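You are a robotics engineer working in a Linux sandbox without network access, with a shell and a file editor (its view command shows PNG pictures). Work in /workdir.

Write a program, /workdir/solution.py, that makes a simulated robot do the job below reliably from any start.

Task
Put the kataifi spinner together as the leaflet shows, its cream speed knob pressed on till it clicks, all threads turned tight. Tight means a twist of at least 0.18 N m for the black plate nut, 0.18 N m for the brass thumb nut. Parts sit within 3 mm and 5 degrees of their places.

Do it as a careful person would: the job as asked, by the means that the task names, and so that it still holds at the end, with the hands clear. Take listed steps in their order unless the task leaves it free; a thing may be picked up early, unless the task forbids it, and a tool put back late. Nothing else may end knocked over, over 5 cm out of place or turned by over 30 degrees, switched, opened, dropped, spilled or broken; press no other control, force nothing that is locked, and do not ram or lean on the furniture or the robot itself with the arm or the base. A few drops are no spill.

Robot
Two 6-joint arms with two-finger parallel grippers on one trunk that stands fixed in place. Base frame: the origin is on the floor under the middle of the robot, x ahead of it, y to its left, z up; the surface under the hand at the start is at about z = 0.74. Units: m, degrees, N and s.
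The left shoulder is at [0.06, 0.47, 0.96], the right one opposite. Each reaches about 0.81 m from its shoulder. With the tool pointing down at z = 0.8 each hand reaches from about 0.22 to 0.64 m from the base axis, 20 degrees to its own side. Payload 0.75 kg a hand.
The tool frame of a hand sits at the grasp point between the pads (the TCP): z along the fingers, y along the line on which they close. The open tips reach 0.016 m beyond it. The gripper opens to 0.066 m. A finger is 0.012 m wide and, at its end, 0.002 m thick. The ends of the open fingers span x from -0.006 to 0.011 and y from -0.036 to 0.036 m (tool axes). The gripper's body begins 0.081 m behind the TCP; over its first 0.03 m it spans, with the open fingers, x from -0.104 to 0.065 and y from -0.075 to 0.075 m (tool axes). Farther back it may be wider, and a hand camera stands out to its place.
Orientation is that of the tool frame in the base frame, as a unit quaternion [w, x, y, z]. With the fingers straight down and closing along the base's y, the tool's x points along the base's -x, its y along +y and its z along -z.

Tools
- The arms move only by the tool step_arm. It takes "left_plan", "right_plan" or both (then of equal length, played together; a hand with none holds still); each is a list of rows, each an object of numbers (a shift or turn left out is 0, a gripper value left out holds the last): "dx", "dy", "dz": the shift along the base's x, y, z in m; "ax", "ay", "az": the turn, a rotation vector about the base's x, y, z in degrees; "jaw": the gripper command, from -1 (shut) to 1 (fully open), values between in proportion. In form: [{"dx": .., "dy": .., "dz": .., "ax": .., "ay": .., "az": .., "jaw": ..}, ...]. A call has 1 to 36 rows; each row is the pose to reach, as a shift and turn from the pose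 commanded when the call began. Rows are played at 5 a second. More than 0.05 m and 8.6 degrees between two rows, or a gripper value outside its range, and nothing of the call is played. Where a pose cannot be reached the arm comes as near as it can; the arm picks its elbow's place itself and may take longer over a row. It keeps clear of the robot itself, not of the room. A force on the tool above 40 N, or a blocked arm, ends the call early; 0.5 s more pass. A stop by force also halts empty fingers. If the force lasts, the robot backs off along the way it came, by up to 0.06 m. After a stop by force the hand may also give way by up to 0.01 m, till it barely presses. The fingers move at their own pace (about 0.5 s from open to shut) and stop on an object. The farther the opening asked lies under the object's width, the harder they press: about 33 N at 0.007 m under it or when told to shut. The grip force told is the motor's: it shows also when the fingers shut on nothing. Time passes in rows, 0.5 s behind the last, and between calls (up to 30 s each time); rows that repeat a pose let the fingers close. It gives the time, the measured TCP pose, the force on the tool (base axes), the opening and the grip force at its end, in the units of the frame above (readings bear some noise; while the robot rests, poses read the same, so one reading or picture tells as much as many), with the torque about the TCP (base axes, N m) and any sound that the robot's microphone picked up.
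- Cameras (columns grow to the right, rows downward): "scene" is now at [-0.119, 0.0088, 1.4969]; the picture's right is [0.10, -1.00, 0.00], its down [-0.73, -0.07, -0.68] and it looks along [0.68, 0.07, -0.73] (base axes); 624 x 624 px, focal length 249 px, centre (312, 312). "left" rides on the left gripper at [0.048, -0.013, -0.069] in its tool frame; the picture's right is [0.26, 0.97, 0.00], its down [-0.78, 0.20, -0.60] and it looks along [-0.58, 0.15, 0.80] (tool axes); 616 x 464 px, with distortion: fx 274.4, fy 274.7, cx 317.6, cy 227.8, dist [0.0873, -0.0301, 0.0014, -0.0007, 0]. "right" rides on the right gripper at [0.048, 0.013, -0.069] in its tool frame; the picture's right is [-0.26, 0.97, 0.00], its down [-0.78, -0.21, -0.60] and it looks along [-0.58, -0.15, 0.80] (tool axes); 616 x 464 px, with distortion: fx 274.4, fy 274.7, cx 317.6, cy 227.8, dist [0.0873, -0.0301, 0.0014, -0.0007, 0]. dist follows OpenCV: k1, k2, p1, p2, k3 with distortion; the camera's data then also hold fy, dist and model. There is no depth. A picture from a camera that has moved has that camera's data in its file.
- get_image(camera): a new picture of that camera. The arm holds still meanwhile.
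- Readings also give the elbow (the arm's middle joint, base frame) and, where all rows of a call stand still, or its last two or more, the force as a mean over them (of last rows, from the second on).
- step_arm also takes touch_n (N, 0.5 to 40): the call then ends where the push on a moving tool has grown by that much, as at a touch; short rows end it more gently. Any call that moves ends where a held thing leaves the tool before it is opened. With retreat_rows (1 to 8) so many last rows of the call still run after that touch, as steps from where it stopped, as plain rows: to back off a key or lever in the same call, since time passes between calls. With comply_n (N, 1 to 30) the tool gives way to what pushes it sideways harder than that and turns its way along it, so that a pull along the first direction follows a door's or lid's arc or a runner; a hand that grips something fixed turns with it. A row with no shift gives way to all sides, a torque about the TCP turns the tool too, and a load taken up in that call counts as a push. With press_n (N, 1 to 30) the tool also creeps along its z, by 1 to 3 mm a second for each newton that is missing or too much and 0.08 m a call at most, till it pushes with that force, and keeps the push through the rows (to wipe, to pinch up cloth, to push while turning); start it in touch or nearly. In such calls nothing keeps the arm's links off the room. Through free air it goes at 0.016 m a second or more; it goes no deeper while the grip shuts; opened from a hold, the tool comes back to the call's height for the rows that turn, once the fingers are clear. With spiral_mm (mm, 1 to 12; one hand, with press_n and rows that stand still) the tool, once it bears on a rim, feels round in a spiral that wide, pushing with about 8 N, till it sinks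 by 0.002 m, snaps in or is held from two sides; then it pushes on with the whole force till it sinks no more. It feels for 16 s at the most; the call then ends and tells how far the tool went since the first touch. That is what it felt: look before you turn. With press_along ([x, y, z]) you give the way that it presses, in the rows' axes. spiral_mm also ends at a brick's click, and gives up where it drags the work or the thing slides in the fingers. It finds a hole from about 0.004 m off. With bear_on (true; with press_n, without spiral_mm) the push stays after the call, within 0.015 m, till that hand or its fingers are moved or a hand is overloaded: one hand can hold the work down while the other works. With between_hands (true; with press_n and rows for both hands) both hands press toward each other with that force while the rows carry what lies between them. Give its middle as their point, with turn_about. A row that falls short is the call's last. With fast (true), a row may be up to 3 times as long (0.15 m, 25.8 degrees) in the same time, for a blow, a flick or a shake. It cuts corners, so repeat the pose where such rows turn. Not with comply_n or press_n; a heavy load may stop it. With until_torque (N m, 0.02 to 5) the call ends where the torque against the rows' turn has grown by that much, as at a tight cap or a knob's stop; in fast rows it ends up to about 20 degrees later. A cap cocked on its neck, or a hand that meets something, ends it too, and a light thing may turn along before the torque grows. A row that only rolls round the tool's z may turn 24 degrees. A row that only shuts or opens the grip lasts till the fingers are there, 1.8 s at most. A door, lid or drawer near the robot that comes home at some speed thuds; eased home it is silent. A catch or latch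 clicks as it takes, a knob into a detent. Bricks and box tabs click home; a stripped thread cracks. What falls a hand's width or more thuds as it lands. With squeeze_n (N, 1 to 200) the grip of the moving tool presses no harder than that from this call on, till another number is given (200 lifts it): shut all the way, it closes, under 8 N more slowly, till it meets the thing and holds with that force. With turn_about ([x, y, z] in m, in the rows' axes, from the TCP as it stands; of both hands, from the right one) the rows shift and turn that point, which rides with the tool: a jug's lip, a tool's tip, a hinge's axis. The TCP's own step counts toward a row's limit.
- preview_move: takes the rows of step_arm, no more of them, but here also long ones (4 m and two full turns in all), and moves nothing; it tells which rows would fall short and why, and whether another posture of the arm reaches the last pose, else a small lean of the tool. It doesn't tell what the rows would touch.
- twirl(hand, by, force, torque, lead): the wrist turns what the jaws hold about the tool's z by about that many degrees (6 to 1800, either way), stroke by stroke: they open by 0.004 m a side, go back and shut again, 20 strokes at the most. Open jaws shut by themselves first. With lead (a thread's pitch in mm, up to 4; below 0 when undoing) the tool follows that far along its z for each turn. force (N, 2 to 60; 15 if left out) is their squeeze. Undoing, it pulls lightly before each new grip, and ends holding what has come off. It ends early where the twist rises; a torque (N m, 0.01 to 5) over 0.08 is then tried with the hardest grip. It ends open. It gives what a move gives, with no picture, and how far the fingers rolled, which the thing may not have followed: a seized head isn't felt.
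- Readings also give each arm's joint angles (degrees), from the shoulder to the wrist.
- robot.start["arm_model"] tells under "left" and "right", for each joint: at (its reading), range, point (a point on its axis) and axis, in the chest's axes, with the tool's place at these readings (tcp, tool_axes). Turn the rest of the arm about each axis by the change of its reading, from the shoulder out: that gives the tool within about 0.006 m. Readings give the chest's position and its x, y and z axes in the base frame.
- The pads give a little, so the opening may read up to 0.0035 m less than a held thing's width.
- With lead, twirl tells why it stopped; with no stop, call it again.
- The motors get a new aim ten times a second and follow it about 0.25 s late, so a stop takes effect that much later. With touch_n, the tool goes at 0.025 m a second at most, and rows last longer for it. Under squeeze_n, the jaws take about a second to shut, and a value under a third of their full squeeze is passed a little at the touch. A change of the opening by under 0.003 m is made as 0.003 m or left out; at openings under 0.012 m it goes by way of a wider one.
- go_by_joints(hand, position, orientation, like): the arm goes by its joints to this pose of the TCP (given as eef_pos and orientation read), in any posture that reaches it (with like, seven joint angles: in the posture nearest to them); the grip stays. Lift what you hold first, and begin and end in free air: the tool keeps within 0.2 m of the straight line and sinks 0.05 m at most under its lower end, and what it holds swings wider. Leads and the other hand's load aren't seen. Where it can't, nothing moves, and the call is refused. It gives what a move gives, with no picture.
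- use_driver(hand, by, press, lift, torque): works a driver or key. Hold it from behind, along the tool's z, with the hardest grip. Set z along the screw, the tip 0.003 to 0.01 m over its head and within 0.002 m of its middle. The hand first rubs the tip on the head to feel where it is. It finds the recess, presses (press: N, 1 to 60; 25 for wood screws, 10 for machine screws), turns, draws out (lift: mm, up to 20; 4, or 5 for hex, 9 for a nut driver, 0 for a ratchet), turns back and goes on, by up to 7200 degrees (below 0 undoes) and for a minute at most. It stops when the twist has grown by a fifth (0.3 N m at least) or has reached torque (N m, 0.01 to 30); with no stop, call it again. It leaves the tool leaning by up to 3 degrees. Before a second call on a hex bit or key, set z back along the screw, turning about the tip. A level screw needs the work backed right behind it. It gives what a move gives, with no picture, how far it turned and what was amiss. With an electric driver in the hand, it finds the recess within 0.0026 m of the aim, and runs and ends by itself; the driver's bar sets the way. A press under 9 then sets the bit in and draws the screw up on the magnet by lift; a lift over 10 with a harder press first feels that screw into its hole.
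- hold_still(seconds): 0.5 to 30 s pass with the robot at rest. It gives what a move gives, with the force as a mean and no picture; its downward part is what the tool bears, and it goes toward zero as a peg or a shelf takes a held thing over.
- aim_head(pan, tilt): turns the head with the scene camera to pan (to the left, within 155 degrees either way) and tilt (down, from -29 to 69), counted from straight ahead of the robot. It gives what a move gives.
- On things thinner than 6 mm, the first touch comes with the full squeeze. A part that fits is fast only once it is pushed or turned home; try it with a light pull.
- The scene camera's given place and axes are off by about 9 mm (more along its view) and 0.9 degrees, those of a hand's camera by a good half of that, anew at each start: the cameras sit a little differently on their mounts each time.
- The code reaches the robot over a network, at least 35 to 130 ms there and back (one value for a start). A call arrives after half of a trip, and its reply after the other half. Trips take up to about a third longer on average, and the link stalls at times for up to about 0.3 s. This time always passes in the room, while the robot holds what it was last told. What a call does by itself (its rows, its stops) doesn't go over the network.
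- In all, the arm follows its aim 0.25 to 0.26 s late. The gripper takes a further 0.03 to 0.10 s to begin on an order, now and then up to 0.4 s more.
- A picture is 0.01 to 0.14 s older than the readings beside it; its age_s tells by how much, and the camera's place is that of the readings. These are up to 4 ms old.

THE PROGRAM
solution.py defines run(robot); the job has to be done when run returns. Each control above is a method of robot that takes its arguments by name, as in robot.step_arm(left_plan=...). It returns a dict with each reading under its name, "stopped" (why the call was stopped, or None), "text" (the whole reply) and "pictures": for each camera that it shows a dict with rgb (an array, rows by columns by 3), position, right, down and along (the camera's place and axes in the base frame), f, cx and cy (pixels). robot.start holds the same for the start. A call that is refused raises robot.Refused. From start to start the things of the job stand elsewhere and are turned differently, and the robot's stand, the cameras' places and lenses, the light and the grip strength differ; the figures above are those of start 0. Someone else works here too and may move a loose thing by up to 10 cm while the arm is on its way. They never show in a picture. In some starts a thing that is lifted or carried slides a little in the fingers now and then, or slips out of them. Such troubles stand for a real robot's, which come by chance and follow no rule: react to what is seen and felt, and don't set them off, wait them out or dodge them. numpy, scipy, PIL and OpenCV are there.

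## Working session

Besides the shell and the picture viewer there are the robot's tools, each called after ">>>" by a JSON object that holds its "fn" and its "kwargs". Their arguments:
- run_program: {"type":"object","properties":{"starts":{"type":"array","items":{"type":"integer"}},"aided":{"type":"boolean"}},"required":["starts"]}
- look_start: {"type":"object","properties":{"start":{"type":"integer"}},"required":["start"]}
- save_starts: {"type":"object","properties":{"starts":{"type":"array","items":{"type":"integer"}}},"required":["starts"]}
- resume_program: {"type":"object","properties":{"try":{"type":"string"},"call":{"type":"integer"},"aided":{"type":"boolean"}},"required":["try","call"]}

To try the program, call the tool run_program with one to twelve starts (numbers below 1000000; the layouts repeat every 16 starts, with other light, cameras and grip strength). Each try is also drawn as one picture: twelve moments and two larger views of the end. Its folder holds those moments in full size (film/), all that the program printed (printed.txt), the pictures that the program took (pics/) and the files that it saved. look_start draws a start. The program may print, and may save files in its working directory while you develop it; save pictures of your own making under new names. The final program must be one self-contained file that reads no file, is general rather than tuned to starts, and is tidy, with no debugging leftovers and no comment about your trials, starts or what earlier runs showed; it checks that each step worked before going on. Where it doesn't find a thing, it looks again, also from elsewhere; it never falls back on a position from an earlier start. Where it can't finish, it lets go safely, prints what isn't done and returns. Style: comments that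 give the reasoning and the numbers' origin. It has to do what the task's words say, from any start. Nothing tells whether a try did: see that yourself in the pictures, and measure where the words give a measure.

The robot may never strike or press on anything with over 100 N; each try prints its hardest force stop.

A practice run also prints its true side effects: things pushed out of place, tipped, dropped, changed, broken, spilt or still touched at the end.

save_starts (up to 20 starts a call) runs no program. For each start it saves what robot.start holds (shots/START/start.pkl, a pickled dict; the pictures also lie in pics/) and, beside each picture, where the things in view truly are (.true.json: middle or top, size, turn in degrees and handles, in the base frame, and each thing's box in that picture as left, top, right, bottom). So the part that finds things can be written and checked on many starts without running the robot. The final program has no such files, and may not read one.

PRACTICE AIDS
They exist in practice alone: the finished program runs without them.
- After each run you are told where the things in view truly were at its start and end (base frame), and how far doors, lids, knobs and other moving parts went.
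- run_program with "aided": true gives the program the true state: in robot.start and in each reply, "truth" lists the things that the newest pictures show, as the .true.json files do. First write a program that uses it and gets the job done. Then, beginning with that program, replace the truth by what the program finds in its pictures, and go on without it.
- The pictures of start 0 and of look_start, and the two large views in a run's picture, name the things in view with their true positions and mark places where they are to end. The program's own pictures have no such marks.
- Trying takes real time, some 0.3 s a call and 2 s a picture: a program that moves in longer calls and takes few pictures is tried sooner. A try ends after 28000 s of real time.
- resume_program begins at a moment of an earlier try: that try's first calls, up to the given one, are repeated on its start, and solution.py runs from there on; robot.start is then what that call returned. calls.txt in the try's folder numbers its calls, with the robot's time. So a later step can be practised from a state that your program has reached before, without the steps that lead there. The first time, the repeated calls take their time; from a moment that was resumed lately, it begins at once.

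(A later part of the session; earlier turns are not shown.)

```bash
cd /workdir && cat src/f_*.py src/g_*.py
```

```text
# ----------------------------------------------------------------------------
# Finding the parts. Pictures are laid over one another as a plan of the table,
# in which a part's colour and outline suggest places; its edges then confirm them.
# ----------------------------------------------------------------------------

CELL = 2.5 * MM
LYING_NOZZLE = pose([-0.024, 0, 0.0022], turn(82 * Y))  # it rests on its tip and its head's rim

# For each kind: the colour and the height (mm) of what shows from above, its pose at
# rest, and the turns (degrees) at which that looks different.
RESTS = {
    "rack": [("rack", 38, np.eye(4), range(0, 180, 3))],
    "plate": [("copper", 6, np.eye(4), [0])],
    "bar": [("steel", 10, np.eye(4), range(0, 180, 3))],
    "hopper": [("grey", 18, np.eye(4), range(0, 180, 3))],
    "lid": [("teal", 10, np.eye(4), range(0, 180, 4))],
    "hub": [("black", 12, np.eye(4), [0])],
    "plate nut": [("black", 13, np.eye(4), [0])],
    "knob": [("cream", 18, np.eye(4), [0])],
    "sleeve": [("steel", 62, np.eye(4), [0])],
    "thumb nut": [("brass", 14, np.eye(4), [0])],
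    "nozzle": [("brass", 6, LYING_NOZZLE, range(0, 360, 12))],
}
COUNTS = {"sleeve": 2, "thumb nut": 2, "nozzle": 6}


class Part:
    def __init__(self, kind, T):
        self.kind, self.shape, self.pose = kind, SHAPES[kind], T
        self.fitted = False

    @property
    def middle(self):
        return apply(self.pose, self.shape.middle)

    @property
    def top(self):
        return apply(self.pose, self.shape.skin[:, 2].max() * Z)

    @property
    def solids(self):
        return placed(self.shape.solids, self.pose)


def resting_spread(part, shift, rotation):
    """A part's covariance from deviations along and about the room's axes."""
    carry = carry_over(inv(part.pose) @ pose(part.middle))
    return carry @ spread_of(shift, rotation) @ carry.T


def sharpness(view, points, camera=None):
    """How well a view, or one like it from this camera, shows the points from above."""
    camera = view.camera if camera is None else camera
    U = apply(inv(camera), points)
    steepness = np.maximum(camera[2, 3] - points[..., 2], 0) / norm(U)
    return steepness**4 / norm(U) ** 2 * view.free(view.pixels(U)) * (norm(U[..., :2]) < 1.5 * U[..., 2])


def plan_view(views, colour, xs, ys, z):
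    """How like this colour each cell at height z is, and whether any view shows it."""
    cells = np.stack(np.meshgrid(xs, ys, [z], indexing="ij"), -1)[:, :, 0]
    total, weights = np.zeros((2, len(xs), len(ys)), np.float32)
    for view in views:
        weight, pixels = sharpness(view, cells), view.pixels(apply(inv(view.camera), cells))
        total += weight * view.likeness(colour, view.sample(view.image, pixels))
        weights += weight
    return total / (weights + 1e-6), (weights > 0.2).astype(np.float32)


def colour_at(views, colour, point, half):
    """How like this colour a level square around point is."""
    xs, ys = (c + np.linspace(-half, half, 7) for c in point[:2])
    return plan_view(views, colour, xs, ys, point[2])[0].mean()


def square_turn(part, view):
    """The turn of a part's square hole: the direction that most of the edges there share."""
    u = np.stack(np.meshgrid(*[np.linspace(-9, 9, 61) * MM] * 2, [0]), -1)[:, :, 0]
    patch = view.sample(view.image, view.pixels(apply(inv(view.camera), u + part.top))).sum(-1)
    slope = np.gradient(patch, axis=1) + 1j * np.gradient(patch, axis=0)
    return np.degrees(np.angle((slope**4 / (np.abs(slope) ** 2 + 1e-6))[norm(u) < 9 * MM].sum())) / 4


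def suggestions(kind, views, low, high, floor):
    """Where a part of this kind may rest on a surface at height floor, with a score each."""
    xs, ys = (np.arange(a, b, CELL) for a, b in zip(low, high))
    found = []
    for colour, level, rest, yaws in RESTS[kind]:
        likeness, seen = plan_view(views, colour, xs, ys, floor + level * MM)
        n = int(norm(apply(rest, SHAPES[kind].skin)[:, :2]).max() / CELL) + 5
        below = np.stack(np.meshgrid(*[np.arange(-n, n + 1) * CELL] * 2, [-0.01], indexing="ij"), -1)
        outline = crosses(50 * Z, below.reshape(-1, 3), placed(SHAPES[kind].solids, rest))
        outline = outline.reshape(2 * n + 1, -1).astype(np.float32)
        best, best_yaw = np.zeros((2, *seen.shape))
        # What is out of sight counts for a third, so that a part can be half hidden.
        likeness = likeness * seen + 0.33 * (1 - seen)
        for yaw in yaws:
            inside = cv2.warpAffine(outline, cv2.getRotationMatrix2D((n, n), yaw, 1), outline.shape)
            around = cv2.dilate(inside, cv2.getStructuringElement(cv2.MORPH_ELLIPSE, (7, 7))) - inside
            score = cv2.filter2D(likeness, -1, inside / inside.sum() - around / around.sum())
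            best_yaw, best = np.where(score > best, yaw, best_yaw), np.maximum(score, best)
        cells = np.stack(np.meshgrid(xs, ys, indexing="ij"), -1)
        for _ in range(COUNTS.get(kind, 1) + 8):
            i, j = np.unravel_index(best.argmax(), best.shape)
            if best[i, j] > 0.25:
                found.append((best[i, j], Part(kind, flat(xs[i], ys[j], floor, best_yaw[i, j]) @ rest)))
            along, across = np.moveaxis(np.abs((cells - cells[i, j]) @ turn(best_yaw[i, j] * Z)[:2, :2]), -1, 0)
            best[(along < max(0.8 * n * CELL, 0.02)) & (across < 0.02)] = 0
    return found


def fit_part(part, views, hiding, shift=4, rotation=5, most=3):
    """Fits a resting part to the views that show it best; None if none shows it."""
    def worth(view):
        points = apply(part.pose, part.shape.edges[::3, :3])
        U = apply(inv(view.camera), points + 0.002 * Z)
        shown = view.free(view.pixels(U)) & (U[:, 2] > 0.02) & ~crosses(view.camera[:3, 3], points, hiding, 2 * MM)
        ray = view.camera[:3, 3] - part.middle
        return shown.mean() ** 2 * ray[2] / norm(ray) ** 2

    ranked = sorted(((worth(view), view) for view in views), key=lambda pair: -pair[0])[:most]
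    views = [view for value, view in ranked if value > max(0.35 * ranked[0][0], 0.1)]
    if not views:
        return None
    pixel = norm(views[0].camera[:3, 3] - part.middle) / views[0].K[0, 0]
    reach = np.clip(2 * shift * MM / pixel, 4, 30)
    reaches = np.geomspace(reach, 2, 3 + int(reach / 6)).round()
    spread = resting_spread(part, [shift, shift, 1.2], [0.3, 0.3, rotation])
    return Fit(part.pose, spread, [(part.shape, view, view.camera, hiding) for view in views], reaches)


def overlap(a, b):
    """Whether two parts would have to share their room."""
    return any(((apply(p.pose, np.r_[p.shape.skin, [p.shape.middle]]) @ N.T - d).max(1) < -2 * MM).any()
               for p, q in ((a, b), (b, a)) for N, d in q.solids)


def find_parts(kind, count, views, known, low, high, floor=TABLE):
    """Up to count parts of a kind that the views show, other than the known ones."""
    hiding = [solid for part in known for solid in part.solids]
    scored = []
    for score, part in suggestions(kind, views, low, high, floor):
        if any(overlap(part, other) for other in known):
            continue
        trials = [part]
        if kind == "nozzle":  # its two ends are alike in the coarse plan
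            trials.append(Part(kind, pose(part.middle) @ spin(180 * Z) @ pose(-part.middle) @ part.pose))
        fits = [fit for fit in (fit_part(trial, views, hiding, 8 if kind == "hopper" else 4) for trial in trials) if fit]
        if fits:
            fit = max(fits, key=lambda f: f.share)
            part.pose, part.score = fit.pose, (score, fit.share)
            scored.append((score * fit.share, part))
    found = []
    for score, part in sorted(scored, key=lambda pair: -pair[0]):
        if score > (0.22 if kind == "hopper" else 0.3) and len(found) < count and not any(overlap(part, other) for other in found):
            found.append(part)
    return found

# ----------------------------------------------------------------------------
# Keeping clear of things: the robot does not do that by itself.
# ----------------------------------------------------------------------------

DOWN = np.diag([-1.0, 1.0, -1.0])  # the tool pointing down, its camera toward the robot


def lean_tool(azimuth, lean):
    """The tool leaning toward azimuth, the pads' line level, the camera on the low side."""
    return turn((azimuth + 180) * Z) @ turn(-lean * Y) @ DOWN


@functools.lru_cache(64)
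def gripper_skin(hand, opening):
    """Points on the fingers and on the rest of the hand, in the tool's frame."""
    fingers = []
    for side in (-1, 1):
        blade, knuckle = finger_corners(opening, side)
        a, b = np.meshgrid(np.linspace(0, 1, 4), np.linspace(0, 1, 12) ** 1.3)
        for k in (0, 1):
            tip = blade[k] + a.reshape(-1, 1) * (blade[k + 2] - blade[k])
            root = blade[k + 4] + a.reshape(-1, 1) * (blade[k + 6] - blade[k + 4])
            fingers.append(tip + b.reshape(-1, 1) * (root - tip))
        fingers.append(knuckle)
    # The rail, the camera, the bracket opposite it and the motor, measured in the other hand's pictures.
    camera = drawn_mount(hand)[:3, 3] / MM
    body = Shape().block([-20, -76, -96], [20, 76, -74]).block(camera + [-22, -13, -21], camera + [17, 13, 1])
    body.block([-112, -22, -135], [-35, 22, -92]).drum(42, -235, -85)
    return np.concatenate(fingers), body.skin


def robot_shape():
    """The robot's deck and the arms' feet, with 10 mm to spare, as the robot wants."""
    s = Shape()
    s.skin = np.array([[x, y, z] for x in (-0.3, 0.186) for y in (-0.8, 0.8) for z in (0.6, 0.845)])
    s.solids.append(hull(s.skin))
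    for hand in SIDE:
        s.drum(105, 830, 1020, shoulder(hand)[:2] / MM)
    return s


def leaflet_shape():
    """All the room behind the base's middle in which the leaflet may lean."""
    s = Shape()
    s.skin = np.array([[x, y, z] for x, z in ((157, 60), (245, 310), (400, 310), (400, 60)) for y in (-300, 300)]) * MM
    s.solids.append(hull(s.skin))
    return s


ROBOT, LEAFLET = robot_shape(), leaflet_shape()


class Obstacles:
    """The table and some convex solids, each with the box that bounds it."""

    def __init__(self, things):
        self.groups = []
        for shape, T in things:
            skin = apply(T, shape.skin)
            self.groups.append((skin.min(0), skin.max(0), placed(shape.solids, T)))

    @property
    def solids(self):
        return [solid for _, _, solids in self.groups for solid in solids]

    def clearance(self, poses, points, enough=0.03, table=True):
        """For each pose, how far the points that it carries stay from everything."""
        poses = np.reshape(poses, (-1, 4, 4))
        P = (points @ poses[:, :3, :3].transpose(0, 2, 1) + poses[:, None, :3, 3]).reshape(-1, 3)
        gap = np.minimum(P[:, 2] - TABLE, enough) if table else np.full(len(P), enough)
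        least, most = P.min(0) - enough, P.max(0) + enough
        for low, high, solids in self.groups:
            if (low < most).all() and (high > least).all():
                near = np.flatnonzero(((P > low - enough) & (P < high + enough)).all(1))
                for N, d in solids if len(near) else ():
                    gap[near] = np.minimum(gap[near], (P[near] @ N.T - d).max(1))
        return gap.reshape(len(poses), -1).min(1)


def within_limits(q, margin=0):
    return ((q > JOINT_LOW + margin) & (q < JOINT_HIGH - margin)).all(-1)


def plan_route(arm, goal, obstacles, points):
    """Joint waypoints to goal: straight, or over the things by raising the shoulder."""
    start = arm.joints
    ends = obstacles.clearance([arm.forward(start), arm.forward(goal)], points)
    routes = [[goal]]
    for rise in (5, 10, 18, 28, 42):
        up, over = start - [0, rise, 0, 0, 0, 0], goal - [0, rise, 0, 0, 0, 0]
        high = min(up[1], over[1])
        routes += [[up, goal], [over, goal], [up, over, goal]]
        if rise > 15:
            routes.append([np.r_[up[0], high, up[2:]], np.r_[over[0], high, over[2:]], goal])
        if rise > 5:  # drawn in toward the robot, for a long part to turn clear of the leaflet
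            tuck = np.array([0, -12, 16, 0, 0, 0])
            routes.append([up, up + tuck, over + tuck, over, goal])
    best = (-np.inf, None)
    for route in routes:
        if min(q[1] for q in route) < JOINT_LOW[1] - 15:
            continue
        steps = [start]
        for q in route:
            n = int(max(np.abs(q - steps[-1]) / [1.5, 1.5, 2.5, 5, 5, 7])) + 1
            steps += list(np.linspace(steps[-1], q, n + 1)[1:])
        poses = np.array([arm.forward(q) for q in steps])
        # Rows cut corners by a centimetre, so 2 cm are kept, but near the ends only what these have.
        from_ends = norm(poses[:, None, :3, 3] - poses[[0, -1], :3, 3])
        needed = np.minimum((ends - 0.002 + 0.25 * from_ends).min(1), 0.02)
        spare = (obstacles.clearance(poses, points) - needed).min()
        if spare >= 0:
            return route
        best = max(best, (spare, route), key=lambda pair: pair[0])
    if best[0] > -0.008:
        return best[1]
    raise Trouble("found no clear way")


def vantages(eye, target, distances, tilts):
    """Reachable joints from which target shows in the half of the picture that the fingers leave free."""
    toward = shoulder(eye.arm.hand) - target
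    azimuth = np.degrees(np.arctan2(toward[1], toward[0]))
    cameras = np.array([pose(target) @ spin((azimuth + a) * Z) @ spin(tilt * Y) @ pose(distance * Z)
                        for distance in distances for tilt in tilts
                        for a in (range(-150, 181, 30) if tilt else [0])])
    rolls = np.array([spin(roll * Z) @ spin(180 * X) @ spin(-17 * X) for roll in range(0, 360, 20)])
    tools = (cameras[:, None] @ rolls).reshape(-1, 4, 4) @ inv(eye.mount)
    q = eye.arm.inverse(tools)
    good = within_limits(q, 4)
    return q[good], tools[good]



# ----------------------------------------------------------------------------
# Choosing a grip. The middle of the table is beyond a hand that points straight
# down, so the hand leans, and must be able to lean alike at both ends of a move.
# ----------------------------------------------------------------------------

# For each kind, in mm: its width between the pads, and the height at which their middle
# takes it, so that the tips stay 2 mm or more above whatever it stands on. Then the turn
# (degrees) after which it is the same again; for round parts, the step in which turns are tried.
HOLDS = {
    "hub": (44, 10.5, 90),
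    "plate": (30.6, 16.5, 90),
    "plate nut": (29.6, 11, 10),
    "sleeve": (22, 46, 10),
    "bar": (40, 10.5, 180),
    "nozzle": (14, 41, 10),
    "hopper": (52, 45, 180),
    "thumb nut": (26.6, 13.5, 10),
    "lid": (14, 20.5, 180),
    "knob": (31.4, 12.5, 10),
}
LEANS = range(-65, 71, 5)


def grips(kind):
    """The tool's possible poses in a part's frame, and what each costs."""
    _, height, period = HOLDS[kind]
    # The pads' middle lies 2.8 mm beside the TCP; the part is taken 7 mm from their tips.
    pads = pose([-0.0028, 0, -0.0115 if kind == "nozzle" else -0.009])
    poses, costs = [], []
    for lean in LEANS:
        for azimuth in range(0, 90, 10) if period == 90 else [0]:
            poses.append(pose(height * MM * Z, lean_tool(azimuth, lean)) @ pads)
            costs.append(((lean - 10) / 30) ** 2)
    return np.array(poses), np.array(costs)


def strain(q):
    """What a posture costs: near a straight elbow or wrist, small moves come out coarse."""
    cost = 3 * ramp(q[..., 2], 55, 30) ** 2 + 2 * ramp(q[..., 4], 35, 15) ** 2
    cost += 2 * ramp(np.minimum(q - JOINT_LOW, JOINT_HIGH - q)[..., [0, 1, 3, 5]].min(-1), 25, 0) ** 2
    return np.where(within_limits(q), cost, np.inf)


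class Berth:
    """A place of a part: its poses that are all alike there, and the moves that the hand
    makes there, which are a rise by so much and, for a nut, a turn."""

    def __init__(self, kind, T, rise, stroke=0):
        self.kind, self.pose, self.rise = kind, T, rise
        period = HOLDS[kind][2] if T[2, 2] > 0.7 else 180
        self.poses = np.array([T @ spin(a * Z) for a in range(0, 360, period)])
        self.moves = [pose(h * Z) for h in np.linspace(0, rise, 2 + int(rise / 0.02))]
        self.moves += [T @ spin(-a * Z) @ inv(T) for a in range(20, stroke + 1, 20)]
        self.moves = np.array(self.moves)


class Reach:
    """What it costs a hand to be at some berths with each grip. Reach is reckoned at
    once; clearance, which takes longer, only for those that look best."""

    def __init__(self, hand, berths, poses, obstacles, plays):
        self.hand, self.obstacles, self.plays = hand, obstacles, plays
        self.berths = [berth for berth in berths for _ in berth.poses]
        self.places = np.concatenate([berth.poses for berth in berths])
        self.tools = self.places[:, None] @ poses
        self.cost = np.concatenate([strain(hand.arm.inverse(
            berth.moves[:, None, None] @ berth.poses[:, None] @ poses)).max(0) for berth in berths])
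        self.cost[self.tools[..., 2, 2] > -0.3] = np.inf
        self.opening = np.zeros(self.cost.shape)

    def check(self, i, k):
        """Adds the cost of tight room, and finds how far the jaws can open there."""
        berth, best = self.berths[i], (np.inf, FULL_OPENING)
        tools = berth.moves @ self.tools[i, k]
        for extra, play in enumerate(self.plays):
            opening = min((HOLDS[berth.kind][0] + play) * MM, FULL_OPENING)
            fingers, body = gripper_skin(self.hand.name, opening)
            room = self.obstacles.clearance(tools, body, 0.015).min()
            if room < 4 * MM:
                break
            gap = self.obstacles.clearance(tools, fingers, 0.005, table=False).min()
            if gap > 1 * MM:
                best = min(best, (3 * ramp(room, 0.015, 0.004) ** 2 + 2 * ramp(gap, 0.005, 0.001) + extra, opening))
        self.cost[i, k] += best[0]
        self.opening[i, k] = best[1]


def cheapest(reaches, costs, limit=np.inf):
    """The least total cost of one grip at all the reaches, the grip, and the place at each."""
    while True:
        total = costs + sum(reach.cost.min(0) for reach in reaches)
        k = total.argmin()
        if not total[k] < limit:
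            return np.inf, None, None
        places = [reach.cost[:, k].argmin() for reach in reaches]
        unchecked = [(reach, i) for reach, i in zip(reaches, places) if not reach.opening[i, k]]
        if not unchecked:
            return total[k], k, places
        unchecked[0][0].check(unchecked[0][1], k)
```

```bash
cd /workdir && cat src/h_*.py src/i_*.py; cat dev/dbg.py dev/build.sh dev/mock.py dev/t3.py
```

```text
# ----------------------------------------------------------------------------
# The hands at the bench: getting about, and keeping track of what lies where.
# ----------------------------------------------------------------------------

PARKED = np.array([15, -25, 115, 0, 85, 0])  # the left arm's joints; the right one's mirror them
MIRROR = np.array([-1, 1, 1, -1, 1, -1])
EFFORT = np.array([1.5, 1.5, 1, 0.6, 0.7, 0.6])  # weighs the joints by how long their moves take
SHARP = 4  # the sharpness at which a nozzle is found surely: as from 0.5 m straight above


class Hand:
    def __init__(self, link, name):
        self.name, self.arm = name, Arm(link, name)
        self.eye = Eye(self.arm)
        self.parked = PARKED * (MIRROR if name == "right" else 1)
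        self.held = self.in_hand = None

    def skin(self):
        points = np.concatenate(gripper_skin(self.name, round(self.arm.opening, 3)))
        return np.r_[points, apply(self.in_hand, self.held.shape.skin)] if self.held else points


class Bench:
    def __init__(self, robot):
        self.link = Link(robot)
        self.hands = [Hand(self.link, name) for name in SIDE]
        self.rng = np.random.default_rng(0)
        self.base = None
        self.parts = []  # all that is known and not in a hand, the base and the rack too
        self.surveyed = False

    def obstacles(self, without=None):
        place = pose(self.base.pose[:3, 3])
        things = [(ROBOT, np.eye(4)), (LEAFLET, place)]
        if not self.surveyed:
            things.append((Shape().block([-300, -800, 0], [300, 800, 160]), place))
        return Obstacles(things + [(part.shape, part.pose) for part in self.parts if part is not without])

    def hiding(self, part):
        return [solid for other in self.parts if other is not part for solid in other.solids]

    def loose(self, kind):
        return [part for part in self.parts if part.kind == kind and not part.fitted]

    def travel(self, hand, goal):
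        """Takes a hand through free air to these joints, the other hand out of its way."""
        for other in self.hands:
            if other is not hand and np.abs(other.arm.joints - other.parked)[:3].max() > 5:
                self.go(other, other.parked)
        self.go(hand, goal)

    def go(self, hand, goal):
        route = plan_route(hand.arm, goal, self.obstacles(), hand.skin())
        stopped = hand.arm.follow(route, 0.6 if hand.held else 1) or hand.arm.step(goal, learn=False)["stopped"]
        if stopped:
            raise Trouble(stopped)

    def look_from(self, hand, q, tools, costs):
        """A picture from the cheapest of these vantages that is clear; None if none is."""
        obstacles, points = self.obstacles(), hand.skin()
        for k in np.argsort(costs)[:200]:
            if obstacles.clearance(tools[k], points)[0] > 0.02:
                self.travel(hand, q[k])
                return hand.eye.look()
        return None

    def calibrate(self):
        """Finds the base, and by it the cameras' and the arms' errors; returns the views."""
        pictures = self.link.robot.start["pictures"]
        scene = View(pictures["scene"])
        # The base stands crosswise, somewhere between the two arms.
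        guess = inv(scene.camera) @ flat(0.5, 0, TABLE, -90)
        seen = scene.camera @ cover_teal(scene, guess, spread_of([100, 50, 1], [0.1, 0.1, 8]), self.rng)
        self.base = Part("base", flat(*seen[:2, 3], TABLE, yaw_of(seen)))
        self.parts = [self.base]
        first = [hand.eye.look(pictures[hand.name]) for hand in self.hands]
        for hand, view in zip(self.hands, first):
            hand.arm.set_opening(0.04)
            if not hand.eye.find_mount([view, hand.eye.look()]):
                raise Trouble(f"the {hand.name} camera does not show its fingers")
            hand.arm.set_opening(FULL_OPENING)
        self.calibration = Calibration([hand.eye for hand in self.hands])
        self.calibration.add_thing(self.base)
        views = []
        for hand in self.hands:
            taken, found = [], 0
            while found < 6 and len(taken) < 10:
                q, tools = vantages(hand.eye, self.base.pose[:3, 3] + 0.05 * Z, (0.26, 0.33), (0, 15, 30, 45))
                costs = 0.35 * norm((q - (hand.arm.joints if taken else hand.parked)) * EFFORT)
                if taken:  # postures unlike the earlier ones tell the joints' errors apart
                    costs -= np.min([norm((q - t) * [2, 1.5, 1, 0.6, 1, 0.5]) for t in taken], 0)
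                views.append(self.look_from(hand, q, tools, costs))
                taken.append(hand.arm.joints)
                found += self.calibration.add_base_view(views[-1], self.rng)
            if found < 3:
                raise Trouble("the base is not to be found")
            hand.eye.wood = wood_in(views[-len(taken):])
        self.calibration.refine(views, (8, 4), [BASE_BOX])
        self.calibration.refine(views, (3, 2))
        return views

    def scan(self, views, low, high, sharp=SHARP):
        """Adds pictures to views until they show this part of the table sharply."""
        cells = np.stack(np.meshgrid(*(np.arange(a, b, 0.02) for a, b in zip(low, high)), [TABLE + 0.01]), -1)
        cells, solids = cells.reshape(-1, 3), self.hiding(None)
        cells = cells[~crosses(cells.mean(0) + 50 * Z, cells + 0.02 * Z, solids)]

        def missed(view, cells):
            return cells[(sharpness(view, cells) < sharp) | crosses(view.camera[:3, 3], cells, solids)]

        for view in views:
            cells = missed(view, cells)
        for hand in sorted(self.hands, key=lambda h: norm(h.arm.tool[:2, 3] - (low + high) / 2)):
            hand.arm.set_opening(FULL_OPENING)
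            pattern = hand.eye.look()
            for _ in range(7):
                near = cells[SIDE[hand.name] * cells[:, 1] > -0.06]
                if len(near) < 4:
                    break
                height = min(0.32, 0.7 / np.sqrt(sharp))
                targets = near[self.rng.permutation(len(near))[:8]]
                q, tools = map(np.concatenate, zip(*(vantages(hand.eye, t, [height], (0, 20)) for t in targets)))
                gains = np.array([(sharpness(pattern, near, tool @ hand.eye.mount) > 1.1 * sharp).sum() for tool in tools])
                if gains.max(initial=0) < 4:
                    break
                view = self.look_from(hand, q, tools, 0.001 * norm((q - hand.arm.joints) * EFFORT) - gains / gains.max())
                if view is None:
                    break
                views.append(view)
                cells = missed(view, cells)

    def table(self):
        """The corners of the table's part that the arms reach."""
        middle = self.base.pose[:2, 3]
        return middle - [0.28, 0.58], middle + [0.2, 0.58]

    def find(self, views, low, high):
        """Adds to the known parts those that are missing and show in these views."""
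        for kind in RESTS:
            if kind == "thumb nut":
                self.find_racked(views)
            missing = COUNTS.get(kind, 1) - sum(part.kind == kind for part in self.parts)
            if missing:
                self.parts += find_parts(kind, missing, views, self.parts, low - 0.06, high + 0.06)

    def find_racked(self, views):
        for rack in self.loose("rack"):
            for x in RACK_HOLES:
                part = Part("nozzle", rack.pose @ pose(np.array([x, 0, RACK_TOP - NOZZLE_NECK]) * MM))
                if colour_at(views, "brass", part.top - 3 * MM * Z, 6 * MM) > 0.4:
                    if not any(overlap(part, other) for other in self.loose("nozzle")):
                        self.parts.append(part)

    def survey(self):
        views = self.calibrate()
        self.scan(views, *self.table())
        self.find(views, *self.table())
        # The larger parts pin the calibration down at the sides of the table, too.
        for part in self.parts:
            if part.kind in ("rack", "plate", "bar", "hopper", "lid", "hub", "sleeve"):
                part.pose = flat(*part.pose[:2, 3], TABLE, yaw_of(part.pose))
                self.calibration.add_thing(part)
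        self.calibration.refine(views, (6, 4, 3, 2, 2))
        # The base is the same both ways round but for the knob's shaft, in its steel washer.
        teal = [colour_at(views, "teal", apply(self.base.pose, np.array([k * SHAFT[0], k * SHAFT[1], 53]) * MM), 6 * MM)
                for k in (1, -1)]
        if teal[0] > teal[1]:
            self.base.pose = self.base.pose @ spin(180 * Z)
        self.surveyed = True


# ----------------------------------------------------------------------------
# The job
# ----------------------------------------------------------------------------

PICK_PLAYS = (16, 8)  # mm by which the jaws are wider than a part: as a rule, and in tight room
PLACE_PLAYS = (8, 5)


class Job(Bench):
    def seat(self, x, y, z):
        return self.base.pose @ pose(np.array([x, y, z]) * MM)

    def resting(self, part):
        """The berth from which a loose part is taken."""
        height = np.ptp(apply(part.pose, part.shape.skin)[:, 2])
        racked = part.kind == "nozzle" and part.pose[2, 2] > 0.7
        return Berth(part.kind, part.pose, 0.045 if racked else min(height, 0.03) + 0.018)

    def plan(self, hand, part, source, targets, limit=np.inf):
        """The cost of taking part from source to one of the targets, the grip's place and opening."""
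        poses, costs = grips(part.kind)
        around = self.obstacles(without=part)
        with_part = self.obstacles(without=part)
        with_part.groups += Obstacles([(part.shape, source.pose)]).groups
        pick = Reach(hand, [source], poses, with_part, PICK_PLAYS)
        cost, k, places = cheapest([pick, Reach(hand, targets, poses, around, PLACE_PLAYS)], costs, limit)
        return (cost, None, None) if k is None else (cost, pick.tools[places[0], k], pick.opening[places[0], k])

    def inspect(self, hand, part):
        """Looks at a part from close above, and notes where exactly it lies."""
        size = np.ptp(part.shape.skin, axis=0).max()
        q, tools = vantages(hand.eye, part.middle, [0.14 + 0.35 * size, 0.18 + 0.35 * size], (0, 12, 24, 36))
        offset = (tools @ hand.eye.mount)[:, :3, 3] - part.middle
        costs = 300 * norm(offset) + 80 * norm(unit(offset)[:, :2]) + 0.15 * norm((q - hand.arm.joints) * EFFORT)
        view = self.look_from(hand, q, tools, costs + 5 * strain(q))
        if view is None:
            raise Trouble(f"cannot get a look at the {part.kind}")
        self.confirm(part, view, 5)
        if HOLDS[part.kind][2] == 90:
            part.pose = part.pose @ spin((square_turn(part, view) - yaw_of(part.pose)) * Z)
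            self.confirm(part, view, 1)

    def confirm(self, part, view, shift):
        fit = fit_part(part, [view], self.hiding(part), shift, 3)
        print("confirm", part.kind, fit and (round(fit.share, 2), fit.count, (change(inv(part.pose) @ fit.pose) * [1000, 1000, 1000, 57, 57, 57]).round(1)))
        if fit is None or fit.share < 0.35:
            self.parts.remove(part)
            raise Trouble(f"the {part.kind} is not where it was")
        part.pose = fit.pose

    def pick(self, hand, part, targets):
        arm = hand.arm
        arm.set_opening(FULL_OPENING)
        self.inspect(hand, part)
        source = self.resting(part)
        cost, tool, opening = self.plan(hand, part, source, targets)
        if tool is None:
            raise Trouble(f"no grip for the {part.kind}")
        grip = inv(part.pose) @ tool
        print("pick", part.kind, hand.name, round(cost, 1), "lean", round(angle(tool[:3, 2], -Z)), "cam low" if tool[2, 0] < 0 else "cam high", arm.inverse(tool).round())
        self.travel(hand, arm.inverse(raised(tool, source.rise)))
        self.confirm(part, hand.eye.look(), 3)
        arm.set_opening(opening)
        tool = part.pose @ grip
        arm.slide(raised(tool, 5 * MM))
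        arm.settle(tool, 1 * MM, 1 * MM)
        arm.set_opening(0)
        width = HOLDS[part.kind][0] * MM
        print("   closed", arm.opening, arm.reading("grip_force"), (change(inv(tool) @ arm.tool) * [1000, 1000, 1000, 57, 57, 57]).round(1))
        if not -4.5 * MM < arm.opening - width < 2.5 * MM:
            arm.set_opening(opening)
            arm.slide(raised(tool, source.rise))
            raise Trouble(f"the {part.kind} did not come between the fingers")
        self.parts.remove(part)
        hand.held, hand.in_hand = part, inv(arm.tool) @ part.pose
        hand.in_hand[1, 3] -= apply(hand.in_hand, HOLDS[part.kind][1] * MM * Z)[1]  # the jaws centre it
        self.see_in_hand(hand)
        arm.slide(raised(arm.tool, source.rise), 0.25)
        self.see_in_hand(hand)

    def see_in_hand(self, hand):
        view = hand.eye.look()
        part, held = hand.held, hand.in_hand
        carry = carry_over(inv(held) @ pose([0.0028, 0, 0.009]))
        spread = carry @ spread_of([2, 0.3, 2], [0.5, 2, 0.5]) @ carry.T
        fit = Fit(held, spread, [(part.shape, view, hand.eye.mount, finger_solids(view.opening))], (12, 8, 5, 3, 2))
        print("   in hand", view.index, round(fit.share, 2), fit.count, (np.linalg.solve(carry, change(inv(held) @ fit.pose)) * [1000, 1000, 1000, 57, 57, 57]).round(1))
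        LOG["notes"].append((view.index, part.kind, held, fit.pose))
        return view

    def carry(self, hand, targets):
        """Takes what the hand holds to above the best of the targets; returns the pose to put it in."""
        reach = Reach(hand, targets, inv(hand.in_hand)[None], self.obstacles(), PLACE_PLAYS)
        cost, k, places = cheapest([reach], np.zeros(1))
        if k is None:
            raise Trouble(f"cannot take the {hand.held.kind} to its place")
        i = places[0]
        self.travel(hand, hand.arm.inverse(raised(reach.tools[i, 0], reach.berths[i].rise)))
        return reach.berths[i], reach.places[i], reach.opening[i, 0]


def run(robot):
    Job(robot).survey()


# ---- dev only: logging
import pickle as _pk, time as _tm
LOG = {'calls': [], 'views': [], 'notes': []}
_call, _look, _run = Link.call, Eye.look, run
def _c(self, name, **kw):
    r = _call(self, name, **kw)
    LOG['calls'].append((name, kw, {k: v for k, v in r.items() if k != 'pictures'}))
    ex = [l for l in r['text'].split('\n') if l and not l.startswith(('left_', 'right_', 'chest', 'head', 'clock', 'left joints', 'right joints', 'taken', 'stops so far'))]
    if ex and name != 'get_image': print('   >>', len(LOG['calls']), r.get('clock'), name, ' | '.join(ex)[:200])
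    return r
def _l(self, picture=None):
    p = picture or self.arm.link.call('get_image', camera=self.arm.hand)['pictures'][self.arm.hand]
    v = _look(self, p); v.index = len(LOG['views'])
    LOG['views'].append(dict(hand=self.arm.hand, read=v.read, opening=v.opening, camera=v.camera, tool=v.tool, call=len(LOG['calls']),
        meta={k: x for k, x in p.items() if k != 'rgb'}, png=cv2.imencode('.jpg', np.asarray(p['rgb']), [cv2.IMWRITE_JPEG_QUALITY, 98, cv2.IMWRITE_JPEG_SAMPLING_FACTOR, cv2.IMWRITE_JPEG_SAMPLING_FACTOR_444])[1].tobytes()))
    return v
Link.call, Eye.look = _c, _l
_init = Job.__init__
def _i(self, robot): _init(self, robot); LOG['job'] = self
Job.__init__ = _i
def run(robot):
    try: (dev_run if 'dev_run' in globals() else _run)(robot)
    finally:
        job = LOG.pop('job'); LOG['base'] = job.base; LOG['truth0'] = robot.start.get('truth')
        LOG['arms'] = {h.name: (h.arm.offsets, h.arm.root, h.eye.mount) for h in job.hands}
        _pk.dump(LOG, open('log.pkl', 'wb')); print('cpu', round(_tm.process_time()), 'pictures', len(LOG['views']))
#!/bin/bash
# usage: dev/build.sh [extra files]  -> solution.py
cd /workdir; cat src/[a-z]_*.py "$@" > solution.py
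import sys,pickle,runpy,os; sys.path.insert(0,os.path.dirname(__file__))
from lib1 import *
class Mock:
    class Refused(Exception): pass
    def __init__(s,st=0):
        s.start=pickle.load(open(f'/workdir/shots/{st}/start.pkl','rb')); s.r=dict(s.start); s.t=0
        s.start['truth']=pickle.load(open('/workdir/runs/011_start0/log.pkl','rb'))['truth0']
        s.T={h:pose(s.r[h+'_eef_pos'],q2R(s.r[h+'_orientation'])) for h in SIDE}
    def reply(s):
        r=dict(s.r,clock=round(s.t,1),stopped=None,text='',pictures={})
        for h in SIDE:
            x,y,z,w=Rotation.from_matrix(s.T[h][:3,:3]).as_quat(); r[h+'_eef_pos']=list(s.T[h][:3,3].round(4)); r[h+'_orientation']=[w,x,y,z]; a=ik(h,s.T[h]); g=SIDE[h]; r[h+'_joint angles']=list(np.insert(a*[-g,1,1,-g,1,-g],2,0).round(1))
        return r
    def step_arm(s,fast=False,**kw):
        for h in SIDE:
            if h+'_plan' not in kw: continue
            C=P=s.T[h]; rows=kw[h+'_plan']; assert 1<=len(rows)<=36
            for r in rows:
                T=pose(C[:3,3]+[r.get(k,0) for k in('dx','dy','dz')],rexp([r.get(k,0) for k in('ax','ay','az')])@C[:3,:3]); k=3 if fast else 1
                assert np.linalg.norm((T-P)[:3,3])<=.05*k and np.linalg.norm(rlog(T[:3,:3]@P[:3,:3].T))<=8.6*k,'long row'
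                assert ik(h,T) is not None,'unreachable'; P=T
            s.T[h]=T
        s.t+=.2*len(rows)+.6; return s.reply()
    def go_by_joints(s,hand,position,orientation,like=None): s.T[hand]=pose(position,q2R(orientation)); s.t+=1.5; return s.reply()
    def hold_still(s,seconds): s.t+=seconds; return s.reply()
    def get_image(s,camera): return dict(stopped=None,text='',pictures={camera:s.start['pictures'][camera]})
    def aim_head(s,**kw): return s.reply()
if __name__=='__main__':
    os.chdir('/tmp'); m=Mock(); runpy.run_path('/workdir/solution.py')['run'](m); print('sim time',m.t)
from S import *
def offline(r):
    L=load(r); job=Job.__new__(Job); job.link=FakeLink(L['calls'][-2][2]); job.hands=[Hand(job.link,n) for n in SIDE]; job.surveyed=True; job.rng=np.random.default_rng(0)
    job.parts=[Part(k,T) for k,T,s in pickle.load(open(f'/workdir/runs/{r}/parts.pkl','rb'))]; job.base=job.parts[0]
    if r in('011_start5','012_start31'): job.base.pose=job.base.pose@spin(180*Z)
    return job
if __name__=='__main__':
  for r in SURVEYS[int(sys.argv[1])::2]:
    job=offline(r); out=[]; t0=time.time(); S=job.seat
    steps=[('hub',[(0,0,50)],58,0),('plate',[(0,0,64)],44,0),('plate nut',[(0,0,86)],22,60)]+[('sleeve',[(x,0,50) for x in POSTS],110,0)]*2+[('bar',[(0,0,112)],49,0)]+[('nozzle',[(x,0,122-34.2) for x in NOZZLE_HOLES],44,0)]*6+[('hopper',[(0,0,122)],39,0)]+[('thumb nut',[(x,0,136) for x in POSTS],25,60)]*2+[('lid',[(0,0,172)],18,0),('knob',[(*SHAFT,53)],24,0)]
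    for kind,seats,rise,stroke in steps:
        B=[Berth(kind,S(*s),rise*MM,stroke) for s in seats if not any(p.fitted and norm(p.pose[:3,3]-S(*s)[:3,3])<.002 for p in job.parts)]
        best=(np.inf,)
        for part in job.loose(kind):
            for h in job.hands:
                for b in B:
                    c,tool,o=job.plan(h,part,job.resting(part),[b],best[0])
                    if c<best[0]: best=(c,h,part,b,tool)
        if best[0]<np.inf:
            c,h,part,b,tool=best; G=inv(part.pose)@tool; out.append(f'{kind[:2]}{h.name[0].upper()}{angle(G[:3,2],-Z)*(1 if G[2,0]<0 else -1):.0f}:{c:.0f}')
        else: part,b=job.loose(kind)[0],B[0]; out.append(kind[:2]+'XX')
        part.pose=b.pose; part.fitted=True
    print(r[9:],*out,f'{time.time()-t0:.0f}s',flush=True)
```

```bash
cd /workdir && cat dev/S.py dev/sheet.py; ls runs | head -80; ls runs/012_* | head -30
```

```text
import glob,pickle,json,sys,time
for _f in sorted(glob.glob('/workdir/src/[a-z]_*.py')): exec(compile(open(_f).read(),_f,'exec'))
from scipy.optimize import least_squares
BASE=SHAPES['base']
from sheet import sheet,plot
np.set_printoptions(suppress=True,linewidth=170,precision=2)
def draw(im,view,shape,T,col=(255,0,255),k=1,hiding=(),origin=(0,0)):
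    P,_,_,sh,_=shape.outline(inv(T)[:3,3]); U=apply(T,P); U=U[sh&(U[:,2]>.015)&(norm(U[:,:2])<1.5*U[:,2])]
    U=U[~crosses(np.zeros(3),U,placed(shape.solids,T)+list(hiding),.8*MM)]
    dots(im,view.pixels(U),col,k,origin)
def dots(im,px,col=(255,0,255),k=1,origin=(0,0)):
    for p in px:
        if np.abs(p).max()<3000: cv2.circle(im,tuple((((p-origin+.5)*k-.5)*16).astype(int).tolist()),int(12*max(1,k*.4)),col,-1,cv2.LINE_AA,4)
def bright(view,g=.8): return (255*(view.image.clip(0,255)/255)**g).astype(np.uint8)
class FakeLink:
    def __init__(s,r): s.readings=r
def load(run,final=True):
    L=pickle.load(open(f'/workdir/runs/{run}/log.pkl','rb'))
    import os
    if os.path.exists(f'/workdir/runs/{run}/cal.pkl'):
        c=pickle.load(open(f'/workdir/runs/{run}/cal.pkl','rb')); L['base']=c.pop('base'); L['arms']=c
    def view(i):
        d=L['views'][i]; rgb=cv2.imdecode(np.frombuffer(d['png'],np.uint8),1); v=View(dict(d['meta'],rgb=rgb)); off,root,M=L['arms'][d['hand']]
        v.hand=d['hand']; v.opening=d['opening']; v.read=d['read']; v.tool=root@forward(v.hand,d['read']+off); v.mount=M; v.camera=v.tool@M; v.index=i
        v.block([(N,e+MM) for N,e in placed(finger_solids(v.opening),inv(M))]); return v
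    L['wood']={}
    def view2(i):
        v=view(i)
        if v.hand not in L['wood']: L['wood'][v.hand]=wood_of([view(j) for j in range(4,min(20,len(L['views']))) if L['views'][j]['hand']==v.hand],L['base'])
        v.wood=L['wood'][v.hand]; return v
    L['view']=view2; return L
SURVEYS=sorted(p.split('/')[-1] for p in glob.glob('/workdir/runs/01[12]_*'))
KIND={'spinner base':'base','black drive hub':'hub','copper hot plate':'plate','spacer sleeve':'sleeve','brass nozzle':'nozzle','nozzle bar':'bar','white batter hopper':'hopper','hopper lid':'lid','black plate nut':'plate nut','brass thumb nut':'thumb nut','cream speed knob':'knob'}
def truths(L,upto=None):
    """things seen in any call, with 'T': rough pose of the foot in my calibrated frame"""
    seen=[]
    for t in [L['truth0']]+[c[2].get('truth') for c in L['calls'][:upto]]:
        for o in (t if isinstance(t,list) else []):
            if 'centre' in o and not any(s['name']==o['name'] and norm(np.subtract(s['centre'],o['centre']))<.004 for s in seen): seen.append(dict(o))
    b=[o for o in seen if o['name']=='spinner base'][0]; yb=b['yaw']
    if abs(wrap(yb-yaw_of(L['base'])))>90: yb+=180
    M=L['base']@inv(flat(*b['centre'][:2],TABLE,yb))
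    for o in seen: o['kind']=KIND.get(o['name'],o['name']); o['T']=M@flat(*o['centre'][:2],o['foot_top_z'][0],o['yaw']); o['p']=apply(M,o['centre'])
    return seen
def crop(v,p,half=.035,n=96):
    c=v.pixels(apply(inv(v.camera),p)); r=half*v.K[0,0]/apply(inv(v.camera),p)[2]
    g=np.linspace(-r,r,n); return v.sample(v.image,np.stack(np.meshgrid(c[0]+g,c[1]+g),-1)).clip(0,255).astype(np.uint8)
def best_view(V,p):
    def s(v):
        U=apply(inv(v.camera),p); px=v.pixels(U[None])
        ok=U[2]>.02 and v.free(px+np.array([[0,0],[25,0],[-25,0],[0,25],[0,-25]])).all()
        return norm(U)+(0 if ok else 9)
    return min(V,key=s)
def wood_of(V,base):
    cs=[]
    for v in V:
        px=v.grid(8).reshape(-1,2); d=v.rays(px)@v.camera[:3,:3].T; P=v.camera[:3,3]+d*((TABLE-v.camera[2,3])/np.minimum(d[:,2],-1e-3))[:,None]
        b=P-base[:3,3]; ok=v.free(px)&(b[:,0]>-.26)&(b[:,0]<.15)&(np.abs(b[:,1])<.5)
        c=np.stack(chroma(v.sample(v.image,px[ok])),-1); cs.append(c[(c[:,0]>-.05)&(c[:,1]<-.12)])
    return np.median(np.concatenate(cs),0)

def param_fit(build,p0,groups,iters=(8,5,3,2,2),vs=.5,free_rot=False):
    """groups: list of (pose guess, [views]); each group has x,y,yaw; each view a shift with prior vs mm"""
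    p=np.array(p0,float); n=len(p); G=len(groups); nv=sum(len(g[1]) for g in groups); x=np.r_[p,np.zeros(3*G+3*nv)]
    def poses(x):
        out=[];j=n+3*G
        for g,(T,V) in enumerate(groups):
            a=x[n+3*g:n+3*g+3]; T=pose(T[:3,3]+[a[0]*MM,a[1]*MM,0],turn(a[2]*Z)@T[:3,:3])
            for v in V: out.append((v,inv(v.camera)@pose(x[j:j+3]*MM)@T)); j+=3
        return out
    for reach in iters:
        sh=build(*x[:n]); F=[v.find_edges(sh,T,reach) for v,T in poses(x)]; ne=len(sh.edges)
        def res(y):
            sh=build(*y[:n]); assert len(sh.edges)==ne
            r=[Fit.misses(sh,v,T,*f)[0]*np.sqrt(f[2])/.4 for (v,T),f in zip(poses(y),F)]
            return np.concatenate(r+[y[n+3*G:]/vs*2,y[n:n+3*G]/20,(y[:n]-p)/2])
        s=least_squares(res,x,loss='cauchy',f_scale=max(1,reach/2),diff_step=None,max_nfev=25); x=s.x
    cov=np.linalg.inv(s.jac.T@s.jac); print('params',x[:n].round(2),'+-',np.sqrt(np.diag(cov))[:n].round(2),'med res px',(np.median(np.abs(s.fun))*.4).round(2))
    return build(*x[:n]),poses(x)
def overlay(v,shape,T,half,n=200,centre=None):
    p=apply(T,shape.skin.mean(0) if centre is None else centre); c=v.pixels(p); r=half*v.K[0,0]/p[2]; g=np.linspace(-r,r,n)
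    im=v.sample(bright(v),np.stack(np.meshgrid(c[0]+g,c[1]+g),-1),cv2.INTER_CUBIC).copy()
    i,planes,w=v.find_edges(shape,T,2); px=v.pixels(apply(T,shape.outline(inv(T)[:3,3])[0][i])); px=(px-c+r)/(2*r)*(n-1)
    dots(im,px[w>0],(255,0,255)); dots(im,px[w==0],(0,255,255)); return im

def replay(run,st=None):
    """eyes with fresh arms + raw views of a survey run"""
    L=load(run); eyes={}
    for h in SIDE:
        e=Eye(Arm(None,h)); eyes[h]=e
    def mk(i):
        d=L['views'][i]; e=eyes[d['hand']]; v=View(dict(d['meta'],rgb=cv2.imdecode(np.frombuffer(d['png'],np.uint8),1))); v.eye,v.read,v.opening,v.hand,v.index=e,d['read'],d['opening'],d['hand'],i
        e.locate(v); v.block([(N,x+MM) for N,x in placed(finger_solids(v.opening),inv(e.mount))]); return v
    F=[mk(i) for i in range(4)]
    for h,e in eyes.items(): assert e.find_mount([v for v in F if v.hand==h])
    return L,eyes,mk
import sys,pickle,numpy as np
from PIL import Image,ImageDraw
def pics(run):
    L=pickle.load(open(run+'/log.pkl','rb'))
    return [(kw.get('name',''),c,p,r) for n,kw,r in L for c,p in r['pictures'].items()]
def sheet(ims,out='v/a.png',cols=3,scale=1.0,labels=None):
    ims=[Image.fromarray(i) if isinstance(i,np.ndarray) else i for i in ims]
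    w=int(max(i.width for i in ims)*scale);h=int(max(i.height for i in ims)*scale)
    W=Image.new('RGB',(w*cols,h*((len(ims)+cols-1)//cols)))
    for k,i in enumerate(ims):
        i=i.resize((int(i.width*scale),int(i.height*scale)),Image.LANCZOS)
        if labels: ImageDraw.Draw(i).text((3,3),str(labels[k]),fill=(255,255,0))
        W.paste(i,((k%cols)*w,(k//cols)*h))
    W.save(out)
def plot(series,w=600,h=150,title=''):
    import cv2
    im=np.full((h,w,3),255,np.uint8); xs=np.concatenate([s[0] for s in series]); ys=np.concatenate([s[1] for s in series])
    x0,x1,y0,y1=xs.min(),xs.max()+1e-9,ys.min(),ys.max()+1e-9
    for (x,y),c in zip(series,[(220,0,0),(0,0,220),(0,150,0),(200,120,0),(150,0,150),(0,150,150)]):
        p=np.c_[5+(np.array(x)-x0)/(x1-x0)*(w-10),h-5-(np.array(y)-y0)/(y1-y0)*(h-10)].astype(np.int32)
        cv2.polylines(im,[p],False,c,1,cv2.LINE_AA)
        for q in p: cv2.circle(im,tuple(map(int,q)),2,c,-1)
    cv2.putText(im,f'{title} y {y0:.2f}..{y1:.2f} x {x0:.1f}..{x1:.1f}',(5,12),0,.4,(0,0,0)); im[-1]=0; im[:,-1]=0
    return im
002_start5
003_start0
004_start0
005_start0
005_start10
005_start5
006_start0
006_start5
007_start0
007_start10
007_start2
008_start10
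008_start2
009_start10
010_start10
011_start0
011_start10
011_start5
012_start17
012_start18
012_start19
012_start20
012_start22
012_start23
012_start24
012_start25
012_start27
012_start28
012_start29
012_start31
013_start20
013_start28
runs/012_start17:
cal.pkl
calls.txt
film
film.png
log.pkl
parts.pkl
pics
printed.txt
solution.py

runs/012_start18:
cal.pkl
calls.txt
film
film.png
log.pkl
parts.pkl
pics
printed.txt
solution.py

runs/012_start19:
cal.pkl
calls.txt
film
film.png
log.pkl
parts.pkl
pics
```

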